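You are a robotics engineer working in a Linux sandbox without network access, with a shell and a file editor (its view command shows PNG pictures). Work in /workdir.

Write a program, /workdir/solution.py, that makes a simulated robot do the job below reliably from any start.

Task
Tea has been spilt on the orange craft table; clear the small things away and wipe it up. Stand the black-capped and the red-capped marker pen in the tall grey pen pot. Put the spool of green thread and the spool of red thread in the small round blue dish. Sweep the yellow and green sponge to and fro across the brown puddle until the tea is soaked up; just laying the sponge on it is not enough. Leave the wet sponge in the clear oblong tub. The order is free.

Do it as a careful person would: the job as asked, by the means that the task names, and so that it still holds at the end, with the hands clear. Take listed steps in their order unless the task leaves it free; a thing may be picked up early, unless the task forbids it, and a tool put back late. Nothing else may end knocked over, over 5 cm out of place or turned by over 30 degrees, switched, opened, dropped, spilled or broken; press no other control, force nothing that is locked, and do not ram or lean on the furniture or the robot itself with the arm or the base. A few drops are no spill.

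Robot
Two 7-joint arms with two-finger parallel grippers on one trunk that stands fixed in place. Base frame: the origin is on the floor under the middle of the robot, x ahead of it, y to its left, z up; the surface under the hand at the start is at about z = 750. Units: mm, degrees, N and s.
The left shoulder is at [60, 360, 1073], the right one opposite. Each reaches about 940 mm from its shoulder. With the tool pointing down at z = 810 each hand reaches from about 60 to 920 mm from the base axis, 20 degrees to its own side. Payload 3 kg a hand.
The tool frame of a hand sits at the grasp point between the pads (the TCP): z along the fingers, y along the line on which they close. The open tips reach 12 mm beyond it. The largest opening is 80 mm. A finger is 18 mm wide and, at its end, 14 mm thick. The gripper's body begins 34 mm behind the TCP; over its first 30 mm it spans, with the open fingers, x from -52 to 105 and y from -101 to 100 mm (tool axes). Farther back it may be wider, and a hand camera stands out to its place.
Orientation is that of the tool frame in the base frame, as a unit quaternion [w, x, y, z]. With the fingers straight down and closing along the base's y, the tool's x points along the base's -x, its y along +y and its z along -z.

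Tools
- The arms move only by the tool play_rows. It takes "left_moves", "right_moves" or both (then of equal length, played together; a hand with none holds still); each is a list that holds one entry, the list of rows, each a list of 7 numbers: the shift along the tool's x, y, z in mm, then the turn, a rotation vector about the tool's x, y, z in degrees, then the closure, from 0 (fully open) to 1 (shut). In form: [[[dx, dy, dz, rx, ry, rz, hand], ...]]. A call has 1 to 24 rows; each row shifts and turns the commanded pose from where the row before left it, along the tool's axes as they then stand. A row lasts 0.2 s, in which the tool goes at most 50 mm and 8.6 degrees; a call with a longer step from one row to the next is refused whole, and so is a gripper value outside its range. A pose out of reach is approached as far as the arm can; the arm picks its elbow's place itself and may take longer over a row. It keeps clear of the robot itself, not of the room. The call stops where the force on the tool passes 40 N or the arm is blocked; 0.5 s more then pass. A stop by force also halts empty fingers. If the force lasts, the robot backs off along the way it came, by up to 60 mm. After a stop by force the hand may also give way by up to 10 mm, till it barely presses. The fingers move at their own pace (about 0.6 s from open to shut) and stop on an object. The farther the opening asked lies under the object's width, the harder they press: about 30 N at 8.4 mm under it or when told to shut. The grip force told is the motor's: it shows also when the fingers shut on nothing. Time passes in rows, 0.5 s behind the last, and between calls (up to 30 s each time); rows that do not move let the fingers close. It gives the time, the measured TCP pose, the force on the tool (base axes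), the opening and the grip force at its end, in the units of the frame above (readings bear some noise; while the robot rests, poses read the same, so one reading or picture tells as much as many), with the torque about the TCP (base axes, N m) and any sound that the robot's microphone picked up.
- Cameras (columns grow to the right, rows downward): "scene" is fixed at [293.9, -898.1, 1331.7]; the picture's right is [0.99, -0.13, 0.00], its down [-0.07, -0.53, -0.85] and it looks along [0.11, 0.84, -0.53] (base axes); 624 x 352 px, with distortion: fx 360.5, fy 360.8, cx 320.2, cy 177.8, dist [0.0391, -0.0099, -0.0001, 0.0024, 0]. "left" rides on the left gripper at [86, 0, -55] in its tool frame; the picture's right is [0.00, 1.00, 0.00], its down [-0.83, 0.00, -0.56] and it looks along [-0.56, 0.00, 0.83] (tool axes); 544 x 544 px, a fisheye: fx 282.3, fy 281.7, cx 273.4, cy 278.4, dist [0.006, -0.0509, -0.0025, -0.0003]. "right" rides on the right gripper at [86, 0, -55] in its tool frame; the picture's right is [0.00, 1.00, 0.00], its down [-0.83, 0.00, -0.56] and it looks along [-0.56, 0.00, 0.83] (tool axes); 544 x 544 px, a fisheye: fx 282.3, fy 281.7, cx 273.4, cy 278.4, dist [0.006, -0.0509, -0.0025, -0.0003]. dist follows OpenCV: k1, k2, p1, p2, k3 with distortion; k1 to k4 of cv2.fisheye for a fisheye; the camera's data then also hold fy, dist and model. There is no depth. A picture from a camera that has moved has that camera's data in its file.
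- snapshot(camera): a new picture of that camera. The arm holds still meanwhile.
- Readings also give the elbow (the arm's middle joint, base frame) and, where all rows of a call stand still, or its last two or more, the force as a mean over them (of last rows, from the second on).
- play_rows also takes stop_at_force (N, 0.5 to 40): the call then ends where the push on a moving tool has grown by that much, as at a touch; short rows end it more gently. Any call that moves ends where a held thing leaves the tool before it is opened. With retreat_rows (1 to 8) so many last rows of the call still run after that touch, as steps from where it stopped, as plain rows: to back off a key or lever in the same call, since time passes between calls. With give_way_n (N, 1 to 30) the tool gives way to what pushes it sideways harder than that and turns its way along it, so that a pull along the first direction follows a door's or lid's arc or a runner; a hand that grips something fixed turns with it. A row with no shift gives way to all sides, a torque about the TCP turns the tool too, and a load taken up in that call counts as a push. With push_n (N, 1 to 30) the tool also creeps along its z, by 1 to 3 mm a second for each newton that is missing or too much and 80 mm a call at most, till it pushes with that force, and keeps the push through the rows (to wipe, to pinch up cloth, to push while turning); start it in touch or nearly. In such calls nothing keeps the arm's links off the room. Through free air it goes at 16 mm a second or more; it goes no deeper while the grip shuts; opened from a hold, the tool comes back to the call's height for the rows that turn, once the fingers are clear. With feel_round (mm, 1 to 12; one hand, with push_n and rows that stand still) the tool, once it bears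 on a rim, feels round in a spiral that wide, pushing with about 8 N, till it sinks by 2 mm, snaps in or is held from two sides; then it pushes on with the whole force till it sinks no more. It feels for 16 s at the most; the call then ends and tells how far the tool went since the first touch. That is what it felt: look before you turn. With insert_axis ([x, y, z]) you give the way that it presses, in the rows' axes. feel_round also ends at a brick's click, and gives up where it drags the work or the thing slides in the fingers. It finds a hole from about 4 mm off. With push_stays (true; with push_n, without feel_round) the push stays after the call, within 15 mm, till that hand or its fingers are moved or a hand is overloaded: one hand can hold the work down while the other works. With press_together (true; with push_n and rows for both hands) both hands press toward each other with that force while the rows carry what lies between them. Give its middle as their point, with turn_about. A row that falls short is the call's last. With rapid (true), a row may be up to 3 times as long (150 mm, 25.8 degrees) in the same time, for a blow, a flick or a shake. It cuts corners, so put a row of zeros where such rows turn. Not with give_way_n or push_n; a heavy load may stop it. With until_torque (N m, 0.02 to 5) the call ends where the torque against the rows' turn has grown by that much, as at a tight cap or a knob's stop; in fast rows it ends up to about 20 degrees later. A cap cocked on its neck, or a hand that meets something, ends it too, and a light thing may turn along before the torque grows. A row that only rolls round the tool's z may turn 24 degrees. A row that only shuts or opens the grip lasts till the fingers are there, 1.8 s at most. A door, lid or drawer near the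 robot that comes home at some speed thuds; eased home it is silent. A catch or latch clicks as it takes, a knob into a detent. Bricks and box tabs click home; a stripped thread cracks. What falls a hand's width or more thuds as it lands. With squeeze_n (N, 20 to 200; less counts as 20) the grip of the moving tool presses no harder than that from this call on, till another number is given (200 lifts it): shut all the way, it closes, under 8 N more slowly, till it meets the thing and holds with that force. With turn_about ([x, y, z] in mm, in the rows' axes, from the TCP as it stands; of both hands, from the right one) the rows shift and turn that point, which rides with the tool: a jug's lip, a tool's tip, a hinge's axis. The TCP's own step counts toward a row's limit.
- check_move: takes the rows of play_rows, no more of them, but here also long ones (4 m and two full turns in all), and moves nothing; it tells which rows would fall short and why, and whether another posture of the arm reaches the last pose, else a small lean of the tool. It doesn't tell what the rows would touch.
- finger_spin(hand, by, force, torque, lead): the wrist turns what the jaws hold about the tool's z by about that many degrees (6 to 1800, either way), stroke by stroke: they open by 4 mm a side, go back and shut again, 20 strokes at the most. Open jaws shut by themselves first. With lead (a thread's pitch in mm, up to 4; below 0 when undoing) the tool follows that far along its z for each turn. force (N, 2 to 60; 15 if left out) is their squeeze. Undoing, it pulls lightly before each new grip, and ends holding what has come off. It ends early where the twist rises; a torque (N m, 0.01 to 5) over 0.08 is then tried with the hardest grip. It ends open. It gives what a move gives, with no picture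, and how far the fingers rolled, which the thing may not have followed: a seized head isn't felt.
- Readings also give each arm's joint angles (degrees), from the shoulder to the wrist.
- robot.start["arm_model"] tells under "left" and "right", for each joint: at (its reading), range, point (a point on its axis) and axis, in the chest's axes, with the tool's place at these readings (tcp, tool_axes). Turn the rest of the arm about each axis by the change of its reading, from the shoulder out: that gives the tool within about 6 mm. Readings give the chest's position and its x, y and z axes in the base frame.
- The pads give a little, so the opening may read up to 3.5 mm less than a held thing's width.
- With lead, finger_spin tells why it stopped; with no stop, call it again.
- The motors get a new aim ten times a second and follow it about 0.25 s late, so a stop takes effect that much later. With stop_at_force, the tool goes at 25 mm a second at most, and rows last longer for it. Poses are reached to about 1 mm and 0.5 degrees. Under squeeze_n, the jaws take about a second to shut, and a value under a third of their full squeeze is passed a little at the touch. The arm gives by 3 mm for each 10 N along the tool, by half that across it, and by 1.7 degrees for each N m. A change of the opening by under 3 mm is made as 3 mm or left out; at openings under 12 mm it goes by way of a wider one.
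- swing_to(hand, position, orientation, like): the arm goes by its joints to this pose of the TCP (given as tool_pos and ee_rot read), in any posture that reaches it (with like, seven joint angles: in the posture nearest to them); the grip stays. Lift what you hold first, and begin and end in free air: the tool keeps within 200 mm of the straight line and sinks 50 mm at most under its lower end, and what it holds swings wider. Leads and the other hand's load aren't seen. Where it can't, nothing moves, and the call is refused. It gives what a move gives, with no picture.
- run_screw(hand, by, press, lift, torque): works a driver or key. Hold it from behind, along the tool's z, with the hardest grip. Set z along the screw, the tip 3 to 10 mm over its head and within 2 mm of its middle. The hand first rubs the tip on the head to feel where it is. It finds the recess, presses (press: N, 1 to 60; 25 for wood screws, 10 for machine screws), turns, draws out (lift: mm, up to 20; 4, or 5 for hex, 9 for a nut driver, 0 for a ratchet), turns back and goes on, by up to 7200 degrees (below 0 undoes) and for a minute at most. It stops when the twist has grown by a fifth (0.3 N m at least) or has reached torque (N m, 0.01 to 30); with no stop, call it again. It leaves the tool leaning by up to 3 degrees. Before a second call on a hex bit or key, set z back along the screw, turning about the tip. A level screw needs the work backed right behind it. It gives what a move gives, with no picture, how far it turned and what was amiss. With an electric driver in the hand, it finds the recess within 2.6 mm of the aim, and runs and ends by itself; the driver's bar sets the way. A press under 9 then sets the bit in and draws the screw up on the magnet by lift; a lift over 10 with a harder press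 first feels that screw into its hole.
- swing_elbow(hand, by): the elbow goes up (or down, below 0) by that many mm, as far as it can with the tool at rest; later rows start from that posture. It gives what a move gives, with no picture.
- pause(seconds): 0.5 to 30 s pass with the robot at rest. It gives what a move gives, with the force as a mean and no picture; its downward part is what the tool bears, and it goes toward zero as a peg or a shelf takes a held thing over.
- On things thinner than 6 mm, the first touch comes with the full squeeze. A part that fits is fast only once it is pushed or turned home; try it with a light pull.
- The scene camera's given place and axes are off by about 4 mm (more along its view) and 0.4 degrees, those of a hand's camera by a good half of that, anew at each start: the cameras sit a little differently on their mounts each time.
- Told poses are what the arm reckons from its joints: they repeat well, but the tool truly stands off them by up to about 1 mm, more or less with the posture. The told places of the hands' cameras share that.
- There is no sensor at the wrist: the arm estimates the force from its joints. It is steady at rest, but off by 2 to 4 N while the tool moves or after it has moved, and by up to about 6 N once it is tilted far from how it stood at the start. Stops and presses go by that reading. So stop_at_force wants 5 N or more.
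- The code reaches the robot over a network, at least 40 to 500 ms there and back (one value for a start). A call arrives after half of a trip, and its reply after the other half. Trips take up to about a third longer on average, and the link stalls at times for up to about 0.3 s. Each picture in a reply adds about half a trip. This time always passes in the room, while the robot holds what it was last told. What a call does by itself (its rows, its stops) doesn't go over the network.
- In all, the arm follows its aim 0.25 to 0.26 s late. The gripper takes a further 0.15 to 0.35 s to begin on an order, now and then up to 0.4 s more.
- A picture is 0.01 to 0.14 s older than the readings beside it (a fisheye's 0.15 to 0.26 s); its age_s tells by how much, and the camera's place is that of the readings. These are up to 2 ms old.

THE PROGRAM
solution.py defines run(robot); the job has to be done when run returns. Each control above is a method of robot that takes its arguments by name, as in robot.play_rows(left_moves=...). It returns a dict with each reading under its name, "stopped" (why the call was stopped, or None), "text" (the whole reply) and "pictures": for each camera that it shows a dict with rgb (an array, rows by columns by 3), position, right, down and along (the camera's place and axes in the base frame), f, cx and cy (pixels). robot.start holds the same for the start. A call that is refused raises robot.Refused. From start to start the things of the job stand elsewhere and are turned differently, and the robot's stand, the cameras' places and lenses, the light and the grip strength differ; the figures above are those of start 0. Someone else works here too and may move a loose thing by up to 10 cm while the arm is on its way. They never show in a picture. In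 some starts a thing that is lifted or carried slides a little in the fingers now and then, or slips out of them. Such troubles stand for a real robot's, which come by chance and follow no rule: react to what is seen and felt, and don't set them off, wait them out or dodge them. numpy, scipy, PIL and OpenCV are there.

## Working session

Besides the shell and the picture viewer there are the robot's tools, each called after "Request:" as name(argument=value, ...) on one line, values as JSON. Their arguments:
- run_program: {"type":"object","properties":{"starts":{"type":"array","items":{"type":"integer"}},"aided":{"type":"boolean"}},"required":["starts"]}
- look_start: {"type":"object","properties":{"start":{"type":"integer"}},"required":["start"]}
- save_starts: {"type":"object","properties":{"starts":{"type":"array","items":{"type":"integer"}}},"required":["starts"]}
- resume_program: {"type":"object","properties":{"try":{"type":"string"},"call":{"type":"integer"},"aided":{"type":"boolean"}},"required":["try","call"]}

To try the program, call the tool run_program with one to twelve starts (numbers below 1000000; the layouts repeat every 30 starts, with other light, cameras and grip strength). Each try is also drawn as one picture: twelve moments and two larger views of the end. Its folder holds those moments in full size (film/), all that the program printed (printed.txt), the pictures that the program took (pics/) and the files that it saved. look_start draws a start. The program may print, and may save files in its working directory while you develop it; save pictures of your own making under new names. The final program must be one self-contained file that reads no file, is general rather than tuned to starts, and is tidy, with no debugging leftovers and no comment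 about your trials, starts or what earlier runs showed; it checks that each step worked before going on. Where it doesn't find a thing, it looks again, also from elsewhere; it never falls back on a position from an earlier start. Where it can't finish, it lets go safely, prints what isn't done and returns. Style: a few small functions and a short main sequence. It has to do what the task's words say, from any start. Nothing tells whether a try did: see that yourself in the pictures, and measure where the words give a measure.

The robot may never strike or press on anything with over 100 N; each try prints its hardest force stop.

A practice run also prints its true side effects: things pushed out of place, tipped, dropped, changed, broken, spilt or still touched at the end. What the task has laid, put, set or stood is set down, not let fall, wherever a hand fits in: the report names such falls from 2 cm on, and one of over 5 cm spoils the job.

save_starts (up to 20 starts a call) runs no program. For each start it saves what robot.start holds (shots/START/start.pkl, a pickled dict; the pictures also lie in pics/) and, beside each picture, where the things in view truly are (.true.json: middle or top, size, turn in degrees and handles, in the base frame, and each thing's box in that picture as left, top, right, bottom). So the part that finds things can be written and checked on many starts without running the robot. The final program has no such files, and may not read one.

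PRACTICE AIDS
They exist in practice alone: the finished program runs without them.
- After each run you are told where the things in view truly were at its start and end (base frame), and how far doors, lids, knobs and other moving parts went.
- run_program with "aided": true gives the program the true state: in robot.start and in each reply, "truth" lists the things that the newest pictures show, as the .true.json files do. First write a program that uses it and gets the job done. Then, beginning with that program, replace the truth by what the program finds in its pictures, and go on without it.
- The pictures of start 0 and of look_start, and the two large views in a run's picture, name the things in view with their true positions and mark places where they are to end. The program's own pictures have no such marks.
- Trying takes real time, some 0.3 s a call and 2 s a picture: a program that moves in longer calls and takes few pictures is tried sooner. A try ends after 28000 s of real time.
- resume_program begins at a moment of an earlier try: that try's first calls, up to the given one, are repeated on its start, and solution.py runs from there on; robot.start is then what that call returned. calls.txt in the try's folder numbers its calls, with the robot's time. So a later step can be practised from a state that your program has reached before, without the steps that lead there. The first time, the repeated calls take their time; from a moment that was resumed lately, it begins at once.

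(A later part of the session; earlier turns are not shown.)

View /workdir/view/m.png

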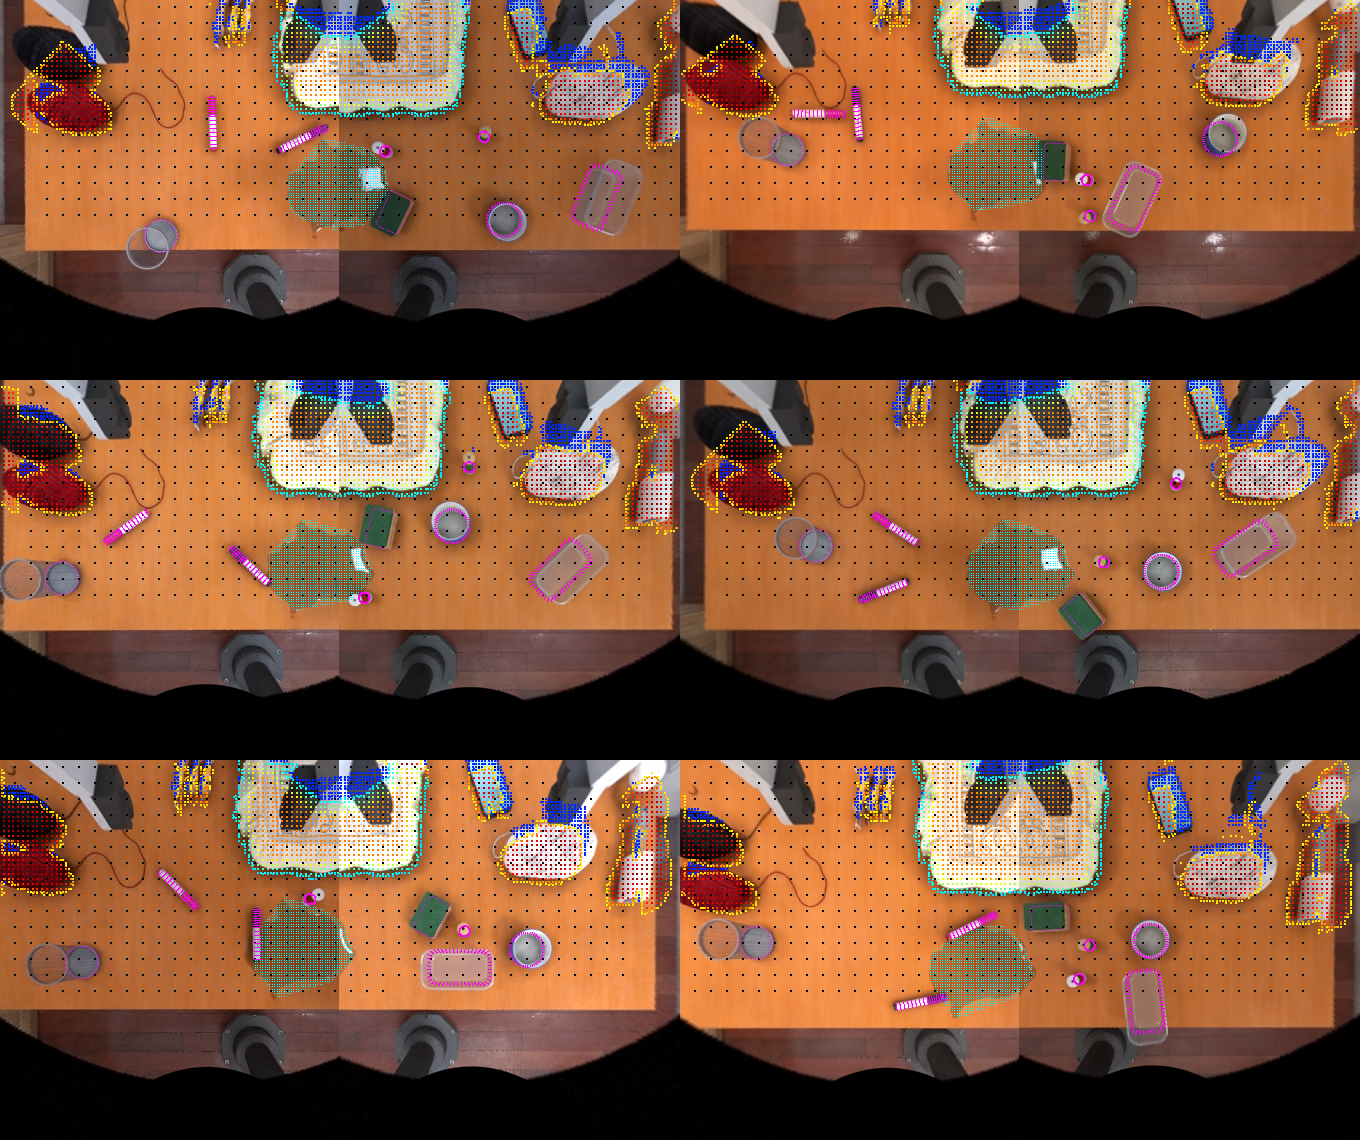

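```bash
cd /workdir && ls -la . src dev && wc -l src/*.py && cat src/a_base.py
```

```text
.:
total 40
drwxr-xr-x  9 agent agent 4096 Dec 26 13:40 .
drwxr-xr-x 22 root  root  4096 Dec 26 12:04 ..
drwxr-xr-x  2 agent agent 4096 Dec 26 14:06 dev
drwxr-xr-x  2 agent agent 4096 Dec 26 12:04 pics
drwxr-xr-x 37 agent agent 4096 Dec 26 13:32 runs
drwxr-xr-x 42 agent agent 4096 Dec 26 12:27 shots
-rw-r--r--  1 agent agent 2977 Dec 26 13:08 solution.py
drwxr-xr-x  2 agent agent 4096 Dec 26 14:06 src
drwxr-xr-x  3 agent agent 4096 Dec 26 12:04 start0
drwxr-xr-x  2 agent agent 4096 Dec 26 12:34 view

dev:
total 152
drwxr-xr-x 2 agent agent 4096 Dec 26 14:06 .
drwxr-xr-x 9 agent agent 4096 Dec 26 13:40 ..
-rw-r--r-- 1 agent agent 1210 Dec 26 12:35 cam0.py
-rw-r--r-- 1 agent agent  509 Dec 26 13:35 data.py
-rw-r--r-- 1 agent agent  505 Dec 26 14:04 ev1.py
-rw-r--r-- 1 agent agent 1386 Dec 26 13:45 ev2.py
-rw-r--r-- 1 agent agent 1001 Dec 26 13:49 ev3.py
-rw-r--r-- 1 agent agent  356 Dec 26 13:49 ev3s.py
-rw-r--r-- 1 agent agent  803 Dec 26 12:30 exp1.py
-rw-r--r-- 1 agent agent 1230 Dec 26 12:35 exp2.py
-rw-r--r-- 1 agent agent 1395 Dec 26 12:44 exp3.py
-rw-r--r-- 1 agent agent 1239 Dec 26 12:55 exp4.py
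-rw-r--r-- 1 agent agent 1202 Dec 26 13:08 exp5.py
-rw-r--r-- 1 agent agent 1775 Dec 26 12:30 lib0.py
-rw-r--r-- 1 agent agent  666 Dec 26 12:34 mont.py
-rw-r--r-- 1 agent agent  732 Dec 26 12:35 t1.py
-rw-r--r-- 1 agent agent  521 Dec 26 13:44 t10.py
-rw-r--r-- 1 agent agent  390 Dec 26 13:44 t11.py
-rw-r--r-- 1 agent agent  989 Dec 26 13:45 t12.py
-rw-r--r-- 1 agent agent 1018 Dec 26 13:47 t13.py
-rw-r--r-- 1 agent agent 1059 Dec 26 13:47 t14.py
-rw-r--r-- 1 agent agent  468 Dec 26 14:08 t15.py
-rw-r--r-- 1 agent agent  370 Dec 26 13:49 t16.py
-rw-r--r-- 1 agent agent 1463 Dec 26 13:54 t17.py
-rw-r--r-- 1 agent agent 1118 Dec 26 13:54 t18.py
-rw-r--r-- 1 agent agent  569 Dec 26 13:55 t19.py
-rw-r--r-- 1 agent agent  848 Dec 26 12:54 t2.py
-rw-r--r-- 1 agent agent  930 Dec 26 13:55 t20.py
-rw-r--r-- 1 agent agent 1715 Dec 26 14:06 t21.py
-rw-r--r-- 1 agent agent  733 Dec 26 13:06 t3.py
-rw-r--r-- 1 agent agent  841 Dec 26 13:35 t4.py
-rw-r--r-- 1 agent agent 1365 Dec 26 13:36 t5.py
-rw-r--r-- 1 agent agent  873 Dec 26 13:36 t6.py
-rw-r--r-- 1 agent agent 2178 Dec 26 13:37 t7.py
-rw-r--r-- 1 agent agent 1980 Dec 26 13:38 t8.py
-rw-r--r-- 1 agent agent  526 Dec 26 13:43 t9.py
-rw-r--r-- 1 agent agent  590 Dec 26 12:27 table.py
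-rw-r--r-- 1 agent agent  567 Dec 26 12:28 table2.py

src:
total 64
drwxr-xr-x 2 agent agent  4096 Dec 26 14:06 .
drwxr-xr-x 9 agent agent  4096 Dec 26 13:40 ..
-rw-r--r-- 1 agent agent  6270 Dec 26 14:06 a_base.py
-rw-r--r-- 1 agent agent 15353 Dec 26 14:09 b_see.py
-rw-r--r-- 1 agent agent 11399 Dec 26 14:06 c_plan.py
-rw-r--r-- 1 agent agent  9734 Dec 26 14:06 d_rig.py
-rw-r--r-- 1 agent agent  6705 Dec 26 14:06 e_job.py
  174 src/a_base.py
  304 src/b_see.py
  231 src/c_plan.py
  207 src/d_rig.py
  170 src/e_job.py
 1086 total
"""Clear the pens and spools off the craft table, wipe up the tea and leave the sponge in the tub.

Units are mm, degrees and N; poses are 4x4 matrices in the robot's base frame.
"""
from collections import namedtuple
from itertools import groupby, product

import cv2
import numpy as np
from scipy.optimize import minimize
from scipy.spatial.transform import Rotation

TABLE = 750.0
SIDE = {"left": 1, "right": -1}
OTHER = {"left": "right", "right": "left"}
UP = np.array([0.0, 0.0, 1.0])


class Setback(Exception):
    """A step did not work; the table has to be looked at again."""


class OutOfReach(Setback):
    """The hand has no free way to do the step."""


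# ---------------------------------------------------------------- geometry

def shift(x=0.0, y=0.0, z=0.0):
    pose = np.eye(4)
    pose[:3, 3] = x, y, z
    return pose


def turn(x=0.0, y=0.0, z=0.0):
    """The turn by a rotation vector."""
    pose = np.eye(4)
    pose[:3, :3] = cv2.Rodrigues(np.radians([x, y, z], dtype=float))[0]
    return pose


def turned(pose, rotation):
    """The pose turned where it is, about the base's axes."""
    result = rotation @ pose
    result[:3, 3] = pose[:3, 3]
    return result


def raised(pose, height):
    return shift(z=max(height - pose[2, 3], 0)) @ pose


def facing(yaw, tilt=0.0):
    """A tool that points down with its camera behind it, then is tilted forward (which lowers the camera)."""
    return turn(z=yaw) @ turn(y=180 - tilt)


def apply(pose, points):
    return points @ pose[:3, :3].T + pose[:3, 3]


def unit(vectors):
    return vectors / (np.linalg.norm(vectors, axis=-1, keepdims=True) + 1e-9)


def heading(vector):
    return np.degrees(np.arctan2(vector[1], vector[0]))


def gap(a, b):
    """The level distance between two poses."""
    return np.linalg.norm(a[:2, 3] - b[:2, 3])


def angle_between(a, b):
    return np.degrees(np.arccos(np.clip((np.sum(a[:3, :3] * b[:3, :3]) - 1) / 2, -1, 1)))


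def ramp(value, zero, one):
    return np.clip((value - zero) / (one - zero), 0, 1)


def level_grid(low, high, step):
    return np.dstack(np.meshgrid(np.arange(low[0], high[0], step), np.arange(low[1], high[1], step), indexing="ij"))


def at_level(points, z):
    return np.concatenate([points, np.full((*points.shape[:-1], 1), z)], axis=-1)


def rim_points(polygon, count):
    """Evenly spaced points along a polygon, the outward normals there, and their spacing."""
    closed = np.vstack([polygon, polygon[:1]])
    edges = np.diff(closed, axis=0)
    run = np.r_[0, np.cumsum(np.linalg.norm(edges, axis=1))]
    at = np.arange(count) * run[-1] / count
    points = np.c_[np.interp(at, run, closed[:, 0]), np.interp(at, run, closed[:, 1])]
    along = unit(edges[np.searchsorted(run[:-1], at, side="right") - 1])
    return points, np.c_[along[:, 1], -along[:, 0]], run[-1] / count


def within(polygon, points):
    edges = np.roll(polygon, -1, axis=0) - polygon
    normals = np.c_[edges[:, 1], -edges[:, 0]]
    return np.all(points @ normals.T <= np.sum(polygon * normals, axis=1), axis=-1)


def ring(radius, z, length=0.0, width=0.0):
    """A level circle or, with a length and a width, a rectangle with corners of that radius."""
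    angle = np.radians(np.arange(3.75, 360, 7.5))
    circle = np.c_[np.cos(angle), np.sin(angle)]
    polygon = radius * circle + np.sign(circle) * np.maximum(np.array([length, width]) / 2 - radius, 0)
    return at_level(rim_points(polygon, 48)[0], z)


def rod(radius, low, high):
    return ring(radius, low), ring(radius, high)


# ---------------------------------------------------------------- the things and the hand

# parts: convex bodies, each a colour and two rings of points;
# rests: how the thing can lie on a level floor, each with the turn about the vertical after which it looks the same;
# box: what it takes up in the hand.
Model = namedtuple("Model", "parts rests box")
Box = namedtuple("Box", "pose half rounding")
LYING = turn(y=90)


def pen_model(cap):
    parts = [("white", *rod(8.5, -59.5, 20)), (cap, *rod(9, 20, 66.5))]
    return Model(parts, [(shift(z=9) @ LYING, 360)], Box(shift(), (9, 9, 67.5), 8))


def spool_model(thread, flange):
    parts = [(thread, *rod(12, -18, 18)), (flange, *rod(14, 18, 21.5)), (flange, *rod(14, -21.5, -18))]
    return Model(parts, [(shift(z=21.5), 0), (shift(z=14) @ LYING, 180)], Box(shift(), (14, 14, 21.5), 11))


MODELS = {
    "pot": Model([("grey", *rod(41, -49, -41)), ("veil", *rod(41, -49, 49))],
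                 [(shift(z=49), 0)], Box(shift(), (40, 40, 49), 0)),
    "dish": Model([("grey", *rod(44, 22.5, 23)), ("blue", ring(40, -23), ring(44, 21))],
                  [(shift(z=23), 0)], Box(shift(), (44, 44, 23), 0)),
    "tub": Model([("veil", ring(16, -30, 144, 74), ring(21, 30, 162, 90))],
                 [(shift(z=30.5), 180)], Box(shift(), (81, 45, 30.5), 0)),
    "black pen": pen_model("black"),
    "red pen": pen_model("red"),
    "green spool": spool_model("green", "tan"),
    "red spool": spool_model("red", "white"),
    "sponge": Model([("green", ring(7, 9, 93, 61), ring(7, 16, 93, 61)),
                     ("yellow", ring(7, -16, 93, 61), ring(7, 9, 93, 61))],
                    [(shift(z=16), 180), (shift(z=16) @ turn(x=180), 180)], Box(shift(), (47, 31, 16), 5)),
}
HOME = {"black pen": "pot", "red pen": "pot", "green spool": "dish", "red spool": "dish", "sponge": "tub"}
FLOOR = {"pot": TABLE + 4, "dish": TABLE + 7.7, "tub": TABLE + 4}


def hand_boxes(opening):
    """The fingers, the gripper's body, its camera and the flange, in the tool's frame."""
    boxes = []
    for side in (1, -1):
        boxes += [Box(shift(0, side * (opening / 2 + 7), 4), (9, 7, 8), 1),
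                  Box(shift(0, side * (opening / 2 + 14), -11) @ turn(x=side * 33), (9.5, 5.5, 12), 1),
                  Box(shift(0, side * (opening / 2 + 18), -28), (10.5, 8.5, 7), 1)]
    return boxes + [Box(shift(0, 0, -68), (27, 101, 34), 10),
                    Box(shift(-38, 0, -63), (14, 21, 19), 1),
                    Box(shift(94, 0, -64) @ turn(y=-34), (16, 16, 16), 1),
                    Box(shift(55, 0, -80) @ turn(y=-22), (32, 7, 7), 3),
                    Box(shift(0, 0, -185), (48, 48, 85), 40)]


def box_of(name, pose):
    return MODELS[name].box._replace(pose=pose)
```

```bash
cd /workdir && cat src/b_see.py
```

```text
# ---------------------------------------------------------------- seeing

CAMERA_MOUNT = shift(85.5, 0, -54.5) @ turn(y=-34.25) @ turn(z=90)
PAD_CORNER = np.array([9, 49.1, -4.3])
PROBES = np.array([-3.5, -2.0, -0.8, 0.8, 2.0, 3.5])
BOX_CELLS = np.array([np.add(cell, corner) / 2 - 1 for cell in product(range(4), repeat=3)
                      for corner in product(range(2), repeat=3)])


def colour_maps(rgb):
    """How much each pixel has of each colour, from 0 to 1, judged against the table's own orange."""
    light = np.log(cv2.GaussianBlur(rgb.astype(np.float32), (0, 0), 0.7) + 4)
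    sample = light[20:340:3, ::3].reshape(-1, 3)
    red_green, green_blue = sample[:, 0] - sample[:, 1], sample[:, 1] - sample[:, 2]
    orange = (abs(red_green - 0.55) < 0.2) & (green_blue > 0.45) & (sample[:, 0] > 4.2)
    table = np.median(sample[orange], axis=0) if orange.sum() > 200 else np.log([187, 111, 59])
    r, g, b = np.moveaxis(light - table.astype(np.float32), 2, 0)
    rg, gb = r - g, g - b
    pale = -(rg + gb) / 1.2
    neutral = ramp(abs(gb - rg + 0.15), 0.42, 0.24) * ramp(pale, 1.45, 1.25)
    return {
        "table": ramp(np.hypot(rg - 0.04, gb - 0.06), 0.32, 0.2) * ramp(r, -1.3, -1.0),
        "white": neutral * ramp(pale, 0.55, 0.85) * ramp(g, 0.1, 0.45),
        "grey": neutral * ramp(pale, 0.6, 0.9) * ramp(r, -1.3, -0.9),
        "veil": neutral * ramp(pale, 0.12, 0.45) * ramp(r, -1.1, -0.75),
        "black": neutral * ramp(pale, 0.3, 0.7) * ramp(r, -0.4, -0.8),
        "tan": ramp(np.hypot(rg + 0.31, gb + 0.33), 0.3, 0.14) * ramp(g, -0.2, 0.1) * ramp(gb - rg, -0.2, -0.1),
        "red": ramp(rg - gb, 0.4, 0.8) * ramp(rg, -0.1, 0.1),
        "green": ramp(gb - rg, 0.2, 0.5) * ramp(-rg, 0.5, 0.75),
        "yellow": ramp(np.hypot(rg + 0.32, gb), 0.24, 0.13),
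        "blue": ramp(-gb, 0.72, 0.92),
        "tint": r - b,
        "light": r,
    }


class View:
    """One picture of a hand's fisheye camera."""

    def __init__(self, picture, opening, eye_in_tool):
        self.picture = picture
        self.axes = np.array([picture["right"], picture["down"], picture["along"]])
        camera = shift(*picture["position"])
        camera[:3, :3] = Rotation.from_matrix(self.axes.T).as_matrix()
        self.tool = camera @ np.linalg.inv(CAMERA_MOUNT)
        self.eye = apply(self.tool, eye_in_tool)
        self.colours = colour_maps(picture["rgb"])
        rows, columns = np.indices(picture["rgb"].shape[:2])
        off_centre = np.hypot(columns - picture["cx"], rows - picture["cy"])
        self.colours["seen"] = (off_centre < picture["f"]).astype(np.float32)
        for box in hand_boxes(opening)[:7]:
            self.hide(box._replace(pose=self.tool @ box.pose), 2)

    def pixels(self, points):
        x, y, z = np.moveaxis((points - self.eye) @ self.axes.T, -1, 0)
        radius = np.hypot(x, y) + 1e-9
        angle = np.minimum(np.arctan2(radius, z), 1.35)
        scale = angle * np.polyval([*self.picture["dist"][::-1], 1], angle ** 2) / radius
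        return np.stack([x * scale * self.picture["f"] + self.picture["cx"],
                         y * scale * self.picture["fy"] + self.picture["cy"]], axis=-1).astype(np.float32)

    def read(self, colour, pixels):
        return cv2.remap(self.colours[colour], pixels, None, cv2.INTER_LINEAR)

    def sees(self, pose):
        return self.read("seen", self.pixels(pose[None, None, :3, 3]))[0, 0] > 0.5

    def hide(self, box, margin):
        """Mark the pixels of a box as not seen."""
        for cell in self.pixels(apply(box.pose, BOX_CELLS * np.add(box.half, margin))).reshape(-1, 8, 2):
            cv2.fillConvexPoly(self.colours["seen"], cv2.convexHull(cell.round().astype(np.int32)), 0)

    def match(self, name, pose):
        """For each part of a thing: the contrast of its colour summed along its outline, and that outline's length."""
        distance = np.linalg.norm(pose[:3, 3] - self.eye)
        ahead = (pose[:3, 3] - self.eye) / distance
        right = unit(np.cross(self.axes[1], ahead))
        plane = np.array([right, np.cross(ahead, right)])
        parts = [(colour, apply(pose, np.vstack(rings)) - self.eye) for colour, *rings in MODELS[name].parts]
        result, in_front = np.zeros((len(parts), 2)), []
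        for i in np.argsort([np.linalg.norm(rays.mean(axis=0)) for _, rays in parts]):
            colour, rays = parts[i]
            cast = rays @ plane.T * (distance / np.maximum(rays @ ahead, 5))[:, None]
            outline = cv2.convexHull(cast.astype(np.float32))[:, 0].astype(float)
            rim, normals, spacing = rim_points(outline, 80)
            probes = rim[:, None] + normals[:, None] * np.clip(distance / 200, 0.6, 2) * PROBES[:, None]
            pixels = self.pixels(pose[:3, 3] + probes @ plane)
            usable = self.read("seen", pixels).min(axis=1) * spacing
            for cover in in_front:
                usable = usable * ~within(cover, probes[:, 0])
            contrast = self.read(colour, pixels) @ -np.sign(PROBES) * 2 / len(PROBES)
            result[i] = contrast @ usable, usable.sum()
            if colour != "veil":
                in_front.append(outline)
        return result


def pad_corner(view, side):
    """Where the corner between a black pad and its grey finger shows on the plane of the finger's near side."""
    grid = level_grid((30, -24), (60, 17), 0.2) * (side, 1)
    points = np.dstack([np.full(grid.shape[:2], PAD_CORNER[0]), grid])
    light = cv2.remap(view.picture["rgb"][..., 1], view.pixels(apply(view.tool, points)), None, cv2.INTER_CUBIC)
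    y, z = np.moveaxis(level_grid((-13, -13), (13.1, 13.1), 0.2), 2, 0)
    on_side, on_slope = (z > 2) & (z < 12), (y + z < -2) & (y + z > -13)
    across = np.where(on_side, y, np.where(on_slope, (y - z) / np.sqrt(2), 99))
    score = cv2.filter2D(light.astype(np.float32), -1, (across * np.exp(-across ** 2 / 1.2)).astype(np.float32))
    return points[np.unravel_index(score.argmax(), score.shape)]


def true_eye(picture):
    """Where a hand's camera really sits in the tool's frame, judged by where the open pads show."""
    nominal = CAMERA_MOUNT[:3, 3]
    view = View(picture, 80, nominal)
    weight, target = 0, 0
    for side in (1, -1):
        ray = unit(pad_corner(view, side) - nominal)
        off_ray = np.eye(3) - np.outer(ray, ray)
        weight, target = weight + off_ray, target + off_ray @ (PAD_CORNER * (1, side, 1))
    eye = np.linalg.solve(weight, target)
    return eye if np.linalg.norm(eye - nominal) < 12 else nominal


def likeness(views, name, pose):
    """From 0 to 1, how well the views show the thing at this pose."""
    contrast, length = sum(view.match(name, pose) for view in views).sum(axis=0)
    return contrast / (length + 25)


def is_shown(views, name, pose, least=0.38):
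    """Whether the thing shows at this pose, with each of its colours where it should be."""
    found = sum(view.match(name, pose) for view in views)
    colours = np.array([part[0] for part in MODELS[name].parts])
    contrast, length = np.array([found[colours == colour].sum(axis=0) for colour in set(colours)]).T
    return contrast.sum() > least * (length.sum() + 25) and all(contrast > least / 2 * length - 8)


def refine(views, name, vary, steps, stiffness=0.0):
    """The best pose of the family vary(*numbers), searched from zeros by the given steps."""
    def misfit(numbers):
        return stiffness * np.linalg.norm(numbers) - likeness(views, name, vary(*numbers))

    simplex = np.vstack([np.zeros(len(steps)), np.diag(steps)])
    options = {"initial_simplex": simplex, "xatol": 0.2, "fatol": 1e-3, "maxfev": 50 * len(steps)}
    return vary(*minimize(misfit, simplex[0], method="Nelder-Mead", options=options).x)


def plan_views(views, colour, grid, level):
    """For each view, the colour on a level grid and how well each place is seen."""
    points = at_level(grid, level)
    values, weights = [], []
    for view in views:
        pixels = view.pixels(points)
        values.append(view.read(colour, pixels))
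        weights.append(view.read("seen", pixels) * (300 / np.linalg.norm(points - view.eye, axis=2)) ** 3)
    return np.array(values), np.array(weights)


def plan_map(views, colour, grid, level):
    values, weights = plan_views(views, colour, grid, level)
    return ((values * weights).sum(axis=0) / (weights.sum(axis=0) + 1e-3)).astype(np.float32)


def depth_in(mask, step):
    """How far inside the mask each cell lies."""
    return cv2.distanceTransform(mask.astype(np.uint8), cv2.DIST_L2, 5) * step


def stencil(points, step):
    """A filter that answers to the points' footprint against its surroundings."""
    reach = int(np.linalg.norm(points[:, :2], axis=1).max() / step) + 8
    inside = np.zeros((2 * reach + 1, 2 * reach + 1), np.uint8)
    corners = np.round((points[:, 1::-1] / step + reach) * 16).astype(np.int32)
    cv2.fillConvexPoly(inside, cv2.convexHull(corners), 1, shift=4)
    around = abs(depth_in(inside == 0, step) - 12) < 6
    return (inside / inside.sum() - around / around.sum()).astype(np.float32)


def rough_poses(views, name, rest, period, low, high):
    """The three places in a level region where the thing's colours fit best."""
    step = 3.0
    grid = level_grid(np.subtract(low, 100), np.add(high, 100), step)
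    parts = [(colour, apply(rest, np.vstack(rings))) for colour, *rings in MODELS[name].parts[:2]]
    maps = [plan_map(views, colour, grid, points[:, 2].max() - 5 if colour == "veil" else points[:, 2].mean())
            for colour, points in parts]
    yaws = np.arange(0, max(period, 1), 10)
    scores = np.array([sum(np.sqrt(cv2.filter2D(plan, -1, stencil(apply(turn(z=yaw), points), step)).clip(0))
                           for plan, (_, points) in zip(maps, parts)) for yaw in yaws])
    score = np.where(np.all((grid >= low) & (grid <= high), axis=2), scores.max(axis=0), -1)
    for _ in range(3):
        cell = np.unravel_index(score.argmax(), score.shape)
        if score[cell] > 0.35:
            yield shift(*grid[cell]) @ turn(z=yaws[scores[:, cell[0], cell[1]].argmax()]) @ rest
        score[np.linalg.norm(grid - grid[cell], axis=2) < max(MODELS[name].box.half)] = -1


def nearest_views(views, pose):
    return sorted(views, key=lambda view: (not view.sees(pose), np.linalg.norm(view.eye - pose[:3, 3])))[:3]


def settle(views, name, guess):
    """The guess slid and turned on its floor to where it fits best."""
    return refine(nearest_views(views, guess), name,
                  lambda x, y, yaw: shift(x, y) @ turned(guess, turn(z=yaw)), [3, 3, 4])


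def resting_poses(views, name, low, high, floor=TABLE):
    """Where in a region the thing may be resting on a level floor."""
    return [settle(views, name, guess) for rest, period in MODELS[name].rests
            for guess in rough_poses(views, name, shift(z=floor) @ rest, period, low, high)]


def leaning_pose(views, name, pot):
    """How the pen may be standing in the pot."""
    def lean(foot, top, flip):
        axis = unit(np.r_[top - foot, 90])
        tip = unit(np.cross(UP, axis)) * np.degrees(np.arccos(axis[2]))
        return shift(*(pot[:2, 3] + foot), FLOOR["pot"] + 4) @ turn(*tip) @ shift(z=67.5) @ turn(x=flip)

    views = nearest_views(views, pot)
    wall = ring(27, 0)[::2, :2]
    guesses = [(wall[i], wall[(i + across) % 24], flip) for i in range(24) for across in range(8, 17) for flip in (0, 180)]
    foot, top, flip = max(guesses, key=lambda guess: likeness(views, name, lean(*guess)))
    return refine(views, name, lambda a, b, c, d: lean(foot + (a, b), top + (c, d), flip), [3, 3, 3, 3])


def best_shown(views, name, poses, least=0.38):
    """The pose among those given at which the thing shows best, or None where it doesn't show."""
    shown = [pose for pose in poses if is_shown(nearest_views(views, pose), name, pose, least)]
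    return max(shown, key=lambda pose: likeness(nearest_views(views, pose), name, pose), default=None)


def held_pose(view, name, grip):
    """Where the held thing shows in the tool's frame; between the pads it can slide and swivel."""
    def vary(x, z, angle):
        return view.tool @ shift(x, 0, z) @ turn(y=angle) @ grip

    slides = product(range(-12, 13, 4), range(-12, 13, 4), range(-24, 25, 8))
    x, z, angle = max(slides, key=lambda slide: likeness([view], name, vary(*slide)) - 0.004 * np.linalg.norm(slide))
    pose = refine([view], name, lambda a, b, c: vary(x + a, z + b, angle + c), [2, 2, 4], stiffness=0.002)
    return np.linalg.inv(view.tool) @ pose if is_shown([view], name, pose, 0.3) else None


def largest_patch(mask):
    _, labels, stats, _ = cv2.connectedComponentsWithStats(mask.astype(np.uint8))
    return labels == 1 + stats[1:, cv2.CC_STAT_AREA].argmax() if mask.any() else mask


def filled_hull(mask):
    hull = np.zeros(mask.shape, np.uint8)
    if mask.any():
        cv2.fillConvexPoly(hull, cv2.convexHull(cv2.findNonZero(mask.astype(np.uint8))), 1)
    return hull > 0


def columns(tops):
    """The points and the upright lines under them, which a hand coming down has to keep off."""
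    points = np.vstack([tops - drop * UP for drop in range(0, 150, 12)])
    points = points[points[:, 2] > TABLE]
    return points[np.unique(np.round(points / (2.5, 2.5, 6)), axis=0, return_index=True)[1]]


def map_table(views):
    """Places well inside the table's edges, and the surface of whatever stands on it in these views."""
    step = 4.0
    grid = level_grid((130, -950), (1150, 950), step)

    def bare_and_seen(level):
        values, weights = plan_views(views, "table", grid, level)
        return np.any((values > 0.5) & (weights > 0.04), axis=0), np.any(weights > 0.04, axis=0)

    bare, seen = bare_and_seen(TABLE + 3)
    table = filled_hull(largest_patch(bare))
    covered = depth_in(depth_in(table & seen & ~bare, step) <= 6, step) <= 6
    bare, seen = bare_and_seen(TABLE + 40)
    depth = depth_in((depth_in(~covered, step) < 35) & seen & ~bare, step)
    covered |= depth > 0
    broad = depth_in(depth < 75, step) < 115
    rounded = 48 + np.sqrt(50 ** 2 - np.maximum(50 - depth, 0) ** 2)
    height = np.where(depth == 0, 25, np.where(broad, np.minimum(38 + 0.8 * depth, 78), rounded))
    tops = np.dstack([grid, TABLE + height])
    rim = covered & (depth < 9)
    clutter = np.vstack([columns(tops[::2, ::2][rim[::2, ::2]]), tops[::3, ::3][covered[::3, ::3]]])
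    return grid[::10, ::10][depth_in(table, step)[::10, ::10] > 65], clutter


def tea_spots(views, things, spill):
    """The places that are wet, and the middle of the spill; where that is not known yet, the spill is the biggest stain."""
    step = 2.0
    grid = level_grid((150, -450), (1000, 550), step)
    for view, (name, pose) in product(views, things.items()):
        view.hide(box_of(name, pose), 6)
    bare = plan_map(views, "table", grid, TABLE) > 0.4
    light, tint = (plan_map(views, colour, grid, TABLE) for colour in ("light", "tint"))
    wet = bare & (light < -0.11) & (cv2.GaussianBlur(tint, (0, 0), 1.5) > 0.08)
    wet = depth_in(depth_in(wet, step) <= 2.5, step) <= 2.5
    if spill is None:
        wet = filled_hull(largest_patch(wet))
        spill = grid[wet].mean(axis=0) if wet.any() else None
    else:
        wet &= np.linalg.norm(grid - spill, axis=2) < 180
    wet = depth_in(~wet, step) < 7
    return grid[::3, ::3][wet[::3, ::3]], spill
```

```bash
cd /workdir && cat src/c_plan.py
```

```text
# ---------------------------------------------------------------- planning

# A place for the tool: how little it is liked, its pose, and how wide the fingers are open there.
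Option = namedtuple("Option", "cost pose opening")
Wrist = namedtuple("Wrist", "centre spare bend twist roll")


def shoulder(hand):
    return np.array([60.0, 360 * SIDE[hand], 1073])


def wrist_at(hand, pose):
    """With the elbow up: the wrist's centre, the reach to spare, and the last three joint angles."""
    axis = pose[:3, 2]
    behind = pose[:3, 3] - 207 * axis - shoulder(hand)
    centre = behind - 88 * unit(behind * (1, 1, 0))
    for _ in range(3):
        span = np.linalg.norm(centre)
        line = centre / span
        slope = np.arccos(np.clip((span ** 2 + 393 ** 2 - 327 ** 2) / (2 * span * 393), -1, 1)) + np.radians(12)
        forearm = line * np.cos(slope) + unit(line * line[2] - UP) * np.sin(slope)
        back = unit(axis * (forearm @ axis) - forearm)
        centre = behind + 88 * back
    twist = np.degrees(np.arccos(unit(axis - forearm * (forearm @ axis)) @ unit(forearm * forearm[2] - UP)))
    roll = SIDE[hand] * heading([back @ pose[:3, 0], back @ pose[:3, 1]])
    return Wrist(centre + shoulder(hand), 719 - np.linalg.norm(centre), np.degrees(np.arccos(forearm @ axis)),
                 twist, (roll + 225) % 360 - 225)


def strain(hand, pose):
    """A cost that grows as the arm nears its limits; infinite beyond them."""
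    wrist = wrist_at(hand, pose)
    margins = np.array([wrist.spare + 2, wrist.bend - 12, 165 - wrist.bend, 125 - wrist.twist,
                        wrist.roll + 200, 110 - wrist.roll])
    return np.inf if margins.min() < 0 else 30 * np.sum(ramp(margins, 30, 0) ** 2)


def clearances(boxes, pose, points):
    """For each box that rides on the pose, its distance from the points and its height over the table."""
    near = points[np.linalg.norm(points[:, :2] - pose[:2, 3], axis=1) < 330]
    local = ((np.vstack([near, [0, 0, 0]]) - pose[:3, 3]) @ pose[:3, :3]).T.astype(np.float32)
    result = []
    for box in boxes:
        core = np.subtract(box.half, box.rounding)
        outside = abs(box.pose[:3, :3].T @ (local - box.pose[:3, 3:])) - core[:, None]
        distance = np.sqrt((np.maximum(outside, 0) ** 2).sum(axis=0)) + np.minimum(outside.max(axis=0), 0)
        place = pose @ box.pose
        result.append(np.array([distance.min(), place[2, 3] - abs(place[2, :3]) @ core - TABLE]) - box.rounding)
    return np.array(result).T


def moving_boxes(hand, pose, opening, load):
    """The hand, the wrist and the held thing as boxes in the tool's frame."""
    wrist = Box(shift(*apply(np.linalg.inv(pose), wrist_at(hand, pose).centre)), (62, 62, 62), 62)
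    return hand_boxes(opening) + [wrist] + ([box_of(*load)] if load else [])


def crowding(hand, option, load, obstacles):
    """A cost that grows as the hand nears other things; infinite where it would hit them or the table."""
    boxes = moving_boxes(hand, option.pose, option.opening, load)
    room, height = clearances(boxes, option.pose, obstacles)
    if room.min() < 1 or height[:6].min() < 1 or height[6:12].min() < 6:
        return np.inf
    return 40 * np.sum(ramp(room, 18, 0) ** 3) + 10 * np.sum(ramp(height[6:12], 18, 0) ** 2)


def ranked(hand, options, load, obstacles):
    """The options that can be had, the best first."""
    waiting = sorted((option._replace(cost=option.cost + strain(hand, option.pose)) for option in options),
                     key=lambda option: option.cost)
    ready = []
    for option in waiting + [Option(np.inf, None, None)]:
        ready.sort(key=lambda other: other.cost)
        while ready and ready[0].cost < option.cost:
            yield ready.pop(0)
        if option.cost == np.inf:
            return
        ready.append(option._replace(cost=option.cost + crowding(hand, option, load, obstacles)))


def skin(name, pose):
    """Points on a thing's surface and under it."""
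    rings = [low + (high - low) * share for _, low, high in MODELS[name].parts for share in np.linspace(0, 1, 9)]
    return columns(apply(pose, np.vstack(rings)))


def lean_and_yaw(pose):
    lean = unit(np.cross(pose[:3, 2], UP)) * np.degrees(np.arccos(np.clip(-pose[2, 2], -1, 1)))
    return np.r_[pose[:3, 3], lean[:2], heading(-(turn(*-lean) @ pose)[:2, 0])]


def sweep(hand, start, goal, roll_now):
    """Poses from start to goal, turning the way round that the wrist allows."""
    first, last = lean_and_yaw(start), lean_and_yaw(goal)
    expected = (SIDE[hand] * (wrist_at(hand, goal).roll - roll_now)
                + heading(last[:3] - shoulder(hand)) - heading(first[:3] - shoulder(hand)))
    last[5] += 360 * np.round((first[5] + expected - last[5]) / 360)
    count = 2 + int(np.max(abs(last - first) / (45, 45, 45, 10, 10, 20)))
    return [shift(*state[:3]) @ turn(*state[3:5]) @ facing(state[5]) for state in np.linspace(first, last, count)]


def row(before, after, opening):
    step = np.linalg.inv(before) @ after
    return [*step[:3, 3], *Rotation.from_matrix(step[:3, :3]).as_rotvec(degrees=True), 1 - opening / 80]


def split(poses, step):
    """The poses with as many between them as keeps each step short enough for a row."""
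    result = poses[:1]
    for before, after in zip(poses, poses[1:]):
        change = np.array(row(before, after, 0))
        count = 1 + int(max(np.linalg.norm(change[:3]) / step, np.linalg.norm(change[3:6]) / 8))
        result += [before @ shift(*change[:3] * i / count) @ turn(*change[3:6] * i / count) for i in range(1, count + 1)]
    return result


def pad_at(point, orientation):
    """The pose of that orientation which has the middle of the pads at the point."""
    return shift(*point) @ orientation @ shift(z=-4)


def rod_grasps(rod_pose, along, tilts, openings):
    """Across a lying rod, that far from its middle towards either end, as deep as the table allows."""
    for end, tilt, roll, opening in product((1, -1), tilts, (0, -5, 5, -9, 9), openings):
        top = end * rod_pose[:3, 2]
        pose = shift(*rod_pose[:3, 3] + along * top) @ turn(*roll * top) @ facing(heading(top), tilt)
        height = clearances(hand_boxes(opening)[:6], pose, np.zeros((0, 3)))[1].min()
        back = turn(*roll * top)[:3, 2]
        cost = 25 * (end < 0) + 0.5 * abs(tilt - tilts[0]) + 5 * abs(roll) + 10 * (opening < openings[0])
        yield Option(cost, shift(*back * (2 - height) / back[2]) @ pose, opening)


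def pen_grasps(pen):
    """Near an end, with the hand leaning back so that it can stand the pen up."""
    return rod_grasps(pen, 47, (-40, -50, -28), (46, 32))


def is_upright(pose):
    return abs(pose[2, 2]) > 0.7


def spool_grasps(spool):
    """A standing spool under its top flange; a lying one so that it can be stood up."""
    if not is_upright(spool):
        return rod_grasps(spool, 6, (12, 0), (54, 42))
    return [Option(0.6 * abs(tilt) + 10 * (opening < 50), pad_at(spool[:3, 3] + 8 * UP, facing(yaw, tilt)), opening)
            for yaw, tilt, opening in product(range(0, 360, 15), (0, 12, -15, -28, -40), (58, 42))]


def sponge_grasps(sponge, tilt, along=0, height=4):
    """Across the sponge's width, best with that tilt and that far from its middle."""
    for end, lean, roll in product((1, -1), (0, -25, -36), (0, -7, 7)):
        ahead = end * sponge[:3, 0]
        pose = pad_at(sponge[:3, 3] - along * ahead + height * UP, turn(*roll * ahead) @ facing(heading(ahead), lean))
        yield Option(3 * abs(lean - tilt) + 8 * abs(roll), pose, 80)


def upright_tilt(grip):
    """The tool's tilt at which the held thing's axis is upright."""
    return (heading([grip[2, 2], grip[0, 2]]) + 100) % 180 - 100


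def set_down(load, orientation, place, floor):
    """The tool's pose that has the held thing's middle over the place and its lowest point on the floor."""
    pose = shift(*place - (orientation @ load[1])[:2, 3], TABLE) @ orientation
    return shift(z=floor - TABLE - clearances([box_of(*load)], pose, np.zeros((0, 3)))[1, 0]) @ pose


def pot_places(load, pot):
    """The pen leans a little away from the hand, across the pot's middle or beside the other pen."""
    for yaw, (lean, along, across) in product(range(0, 360, 15), POT_SPOTS):
        place = apply(pot @ turn(z=yaw - heading(pot[:2, 0])), np.array([along, across, 0]))[:2]
        pose = set_down(load, facing(yaw, upright_tilt(load[1]) - lean), place, FLOOR["pot"])
        yield Option(0.5 * abs(lean - 14) + 0.5 * abs(across), raised(pose, TABLE + 116), 30)


POT_SPOTS = [(14, 2, 0), *product((5, 11), (-8, 2, 10), (-22, -14, 14, 22)), *product([3], (-22, -14, 14, 22), [0])]


def dish_places(load, dish):
    """Off the middle, so that there is room for both spools and for the fingers."""
    for yaw, offset in product(range(0, 360, 15), (-16, 16, -19, 19)):
        place = dish[:2, 3] + offset * turn(z=yaw)[:2, 0]
        yield Option(5 * (abs(offset) - 16), set_down(load, facing(yaw, upright_tilt(load[1])), place, FLOOR["dish"]), 33)


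def tub_places(load, tub):
    """The fingers do not fit in the tub: the sponge goes in at a slant, far end first, with them over the rim."""
    for end, slant in product((1, -1), (40, 33, 47)):
        ahead = end * tub[:2, 0]
        pose = set_down(load, facing(heading(ahead), upright_tilt(load[1]) - slant), tub[:2, 3] + 12 * ahead, FLOOR["tub"])
        yield Option(abs(slant - 40), raised(pose, TABLE + 79), 76)


def table_places(load, spots, tea):
    """Dry spots that both hands reach: a pen lies there, a spool stands and the sponge lies flat."""
    name, grip = load
    tilt = upright_tilt(grip) - 90 if "pen" in name else max(upright_tilt(grip), -64)
    for spot in spots:
        far = max(np.linalg.norm(spot - shoulder(hand)[:2]) for hand in SIDE)
        wet = np.linalg.norm(np.vstack([tea, [0, 0]]) - spot, axis=1).min()
        if far < 900:
            for yaw in range(0, 360, 30):
                yield Option(max(far - 720, 0) + 2 * max(80 - wet, 0), set_down(load, facing(yaw, tilt), spot, TABLE),
                             80 if name == "sponge" else 44)


def strokes_over(hand, load, tea, obstacles):
    """Straight strokes that the sponge can make across the tea: the yaw, the two ends, and which tea each sweeps."""
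    for yaw in range(0, 360, 30):
        frame = turn(z=yaw)[:2, :2]
        flat = set_down(load, facing(yaw, upright_tilt(load[1])), np.zeros(2), TABLE - 3)
        across, along = (tea @ frame).T
        for lane in np.arange(across.min() - 25, across.max() + 25, 12):
            in_lane = abs(across - lane) < 36
            if not in_lane.any():
                continue
            stops = np.arange(along[in_lane].min() - 35, along[in_lane].max() + 45, 12)
            poses = [shift(*frame @ (lane, stop)) @ flat for stop in stops]
            free = [strain(hand, pose) < 45
                    and clearances(moving_boxes(hand, pose, 50, load), pose, obstacles)[0].min() > 7 for pose in poses]
            for is_free, run in groupby(range(len(stops)), free.__getitem__):
                first, *_, last = 2 * list(run)
                if is_free and last - first >= 3:
                    swept = in_lane & (along > stops[first] - 24) & (along < stops[last] + 24)
                    yield Stroke(yaw, poses[first], poses[last], swept, abs(across - lane))


Stroke = namedtuple("Stroke", "yaw start end swept off_middle")
```

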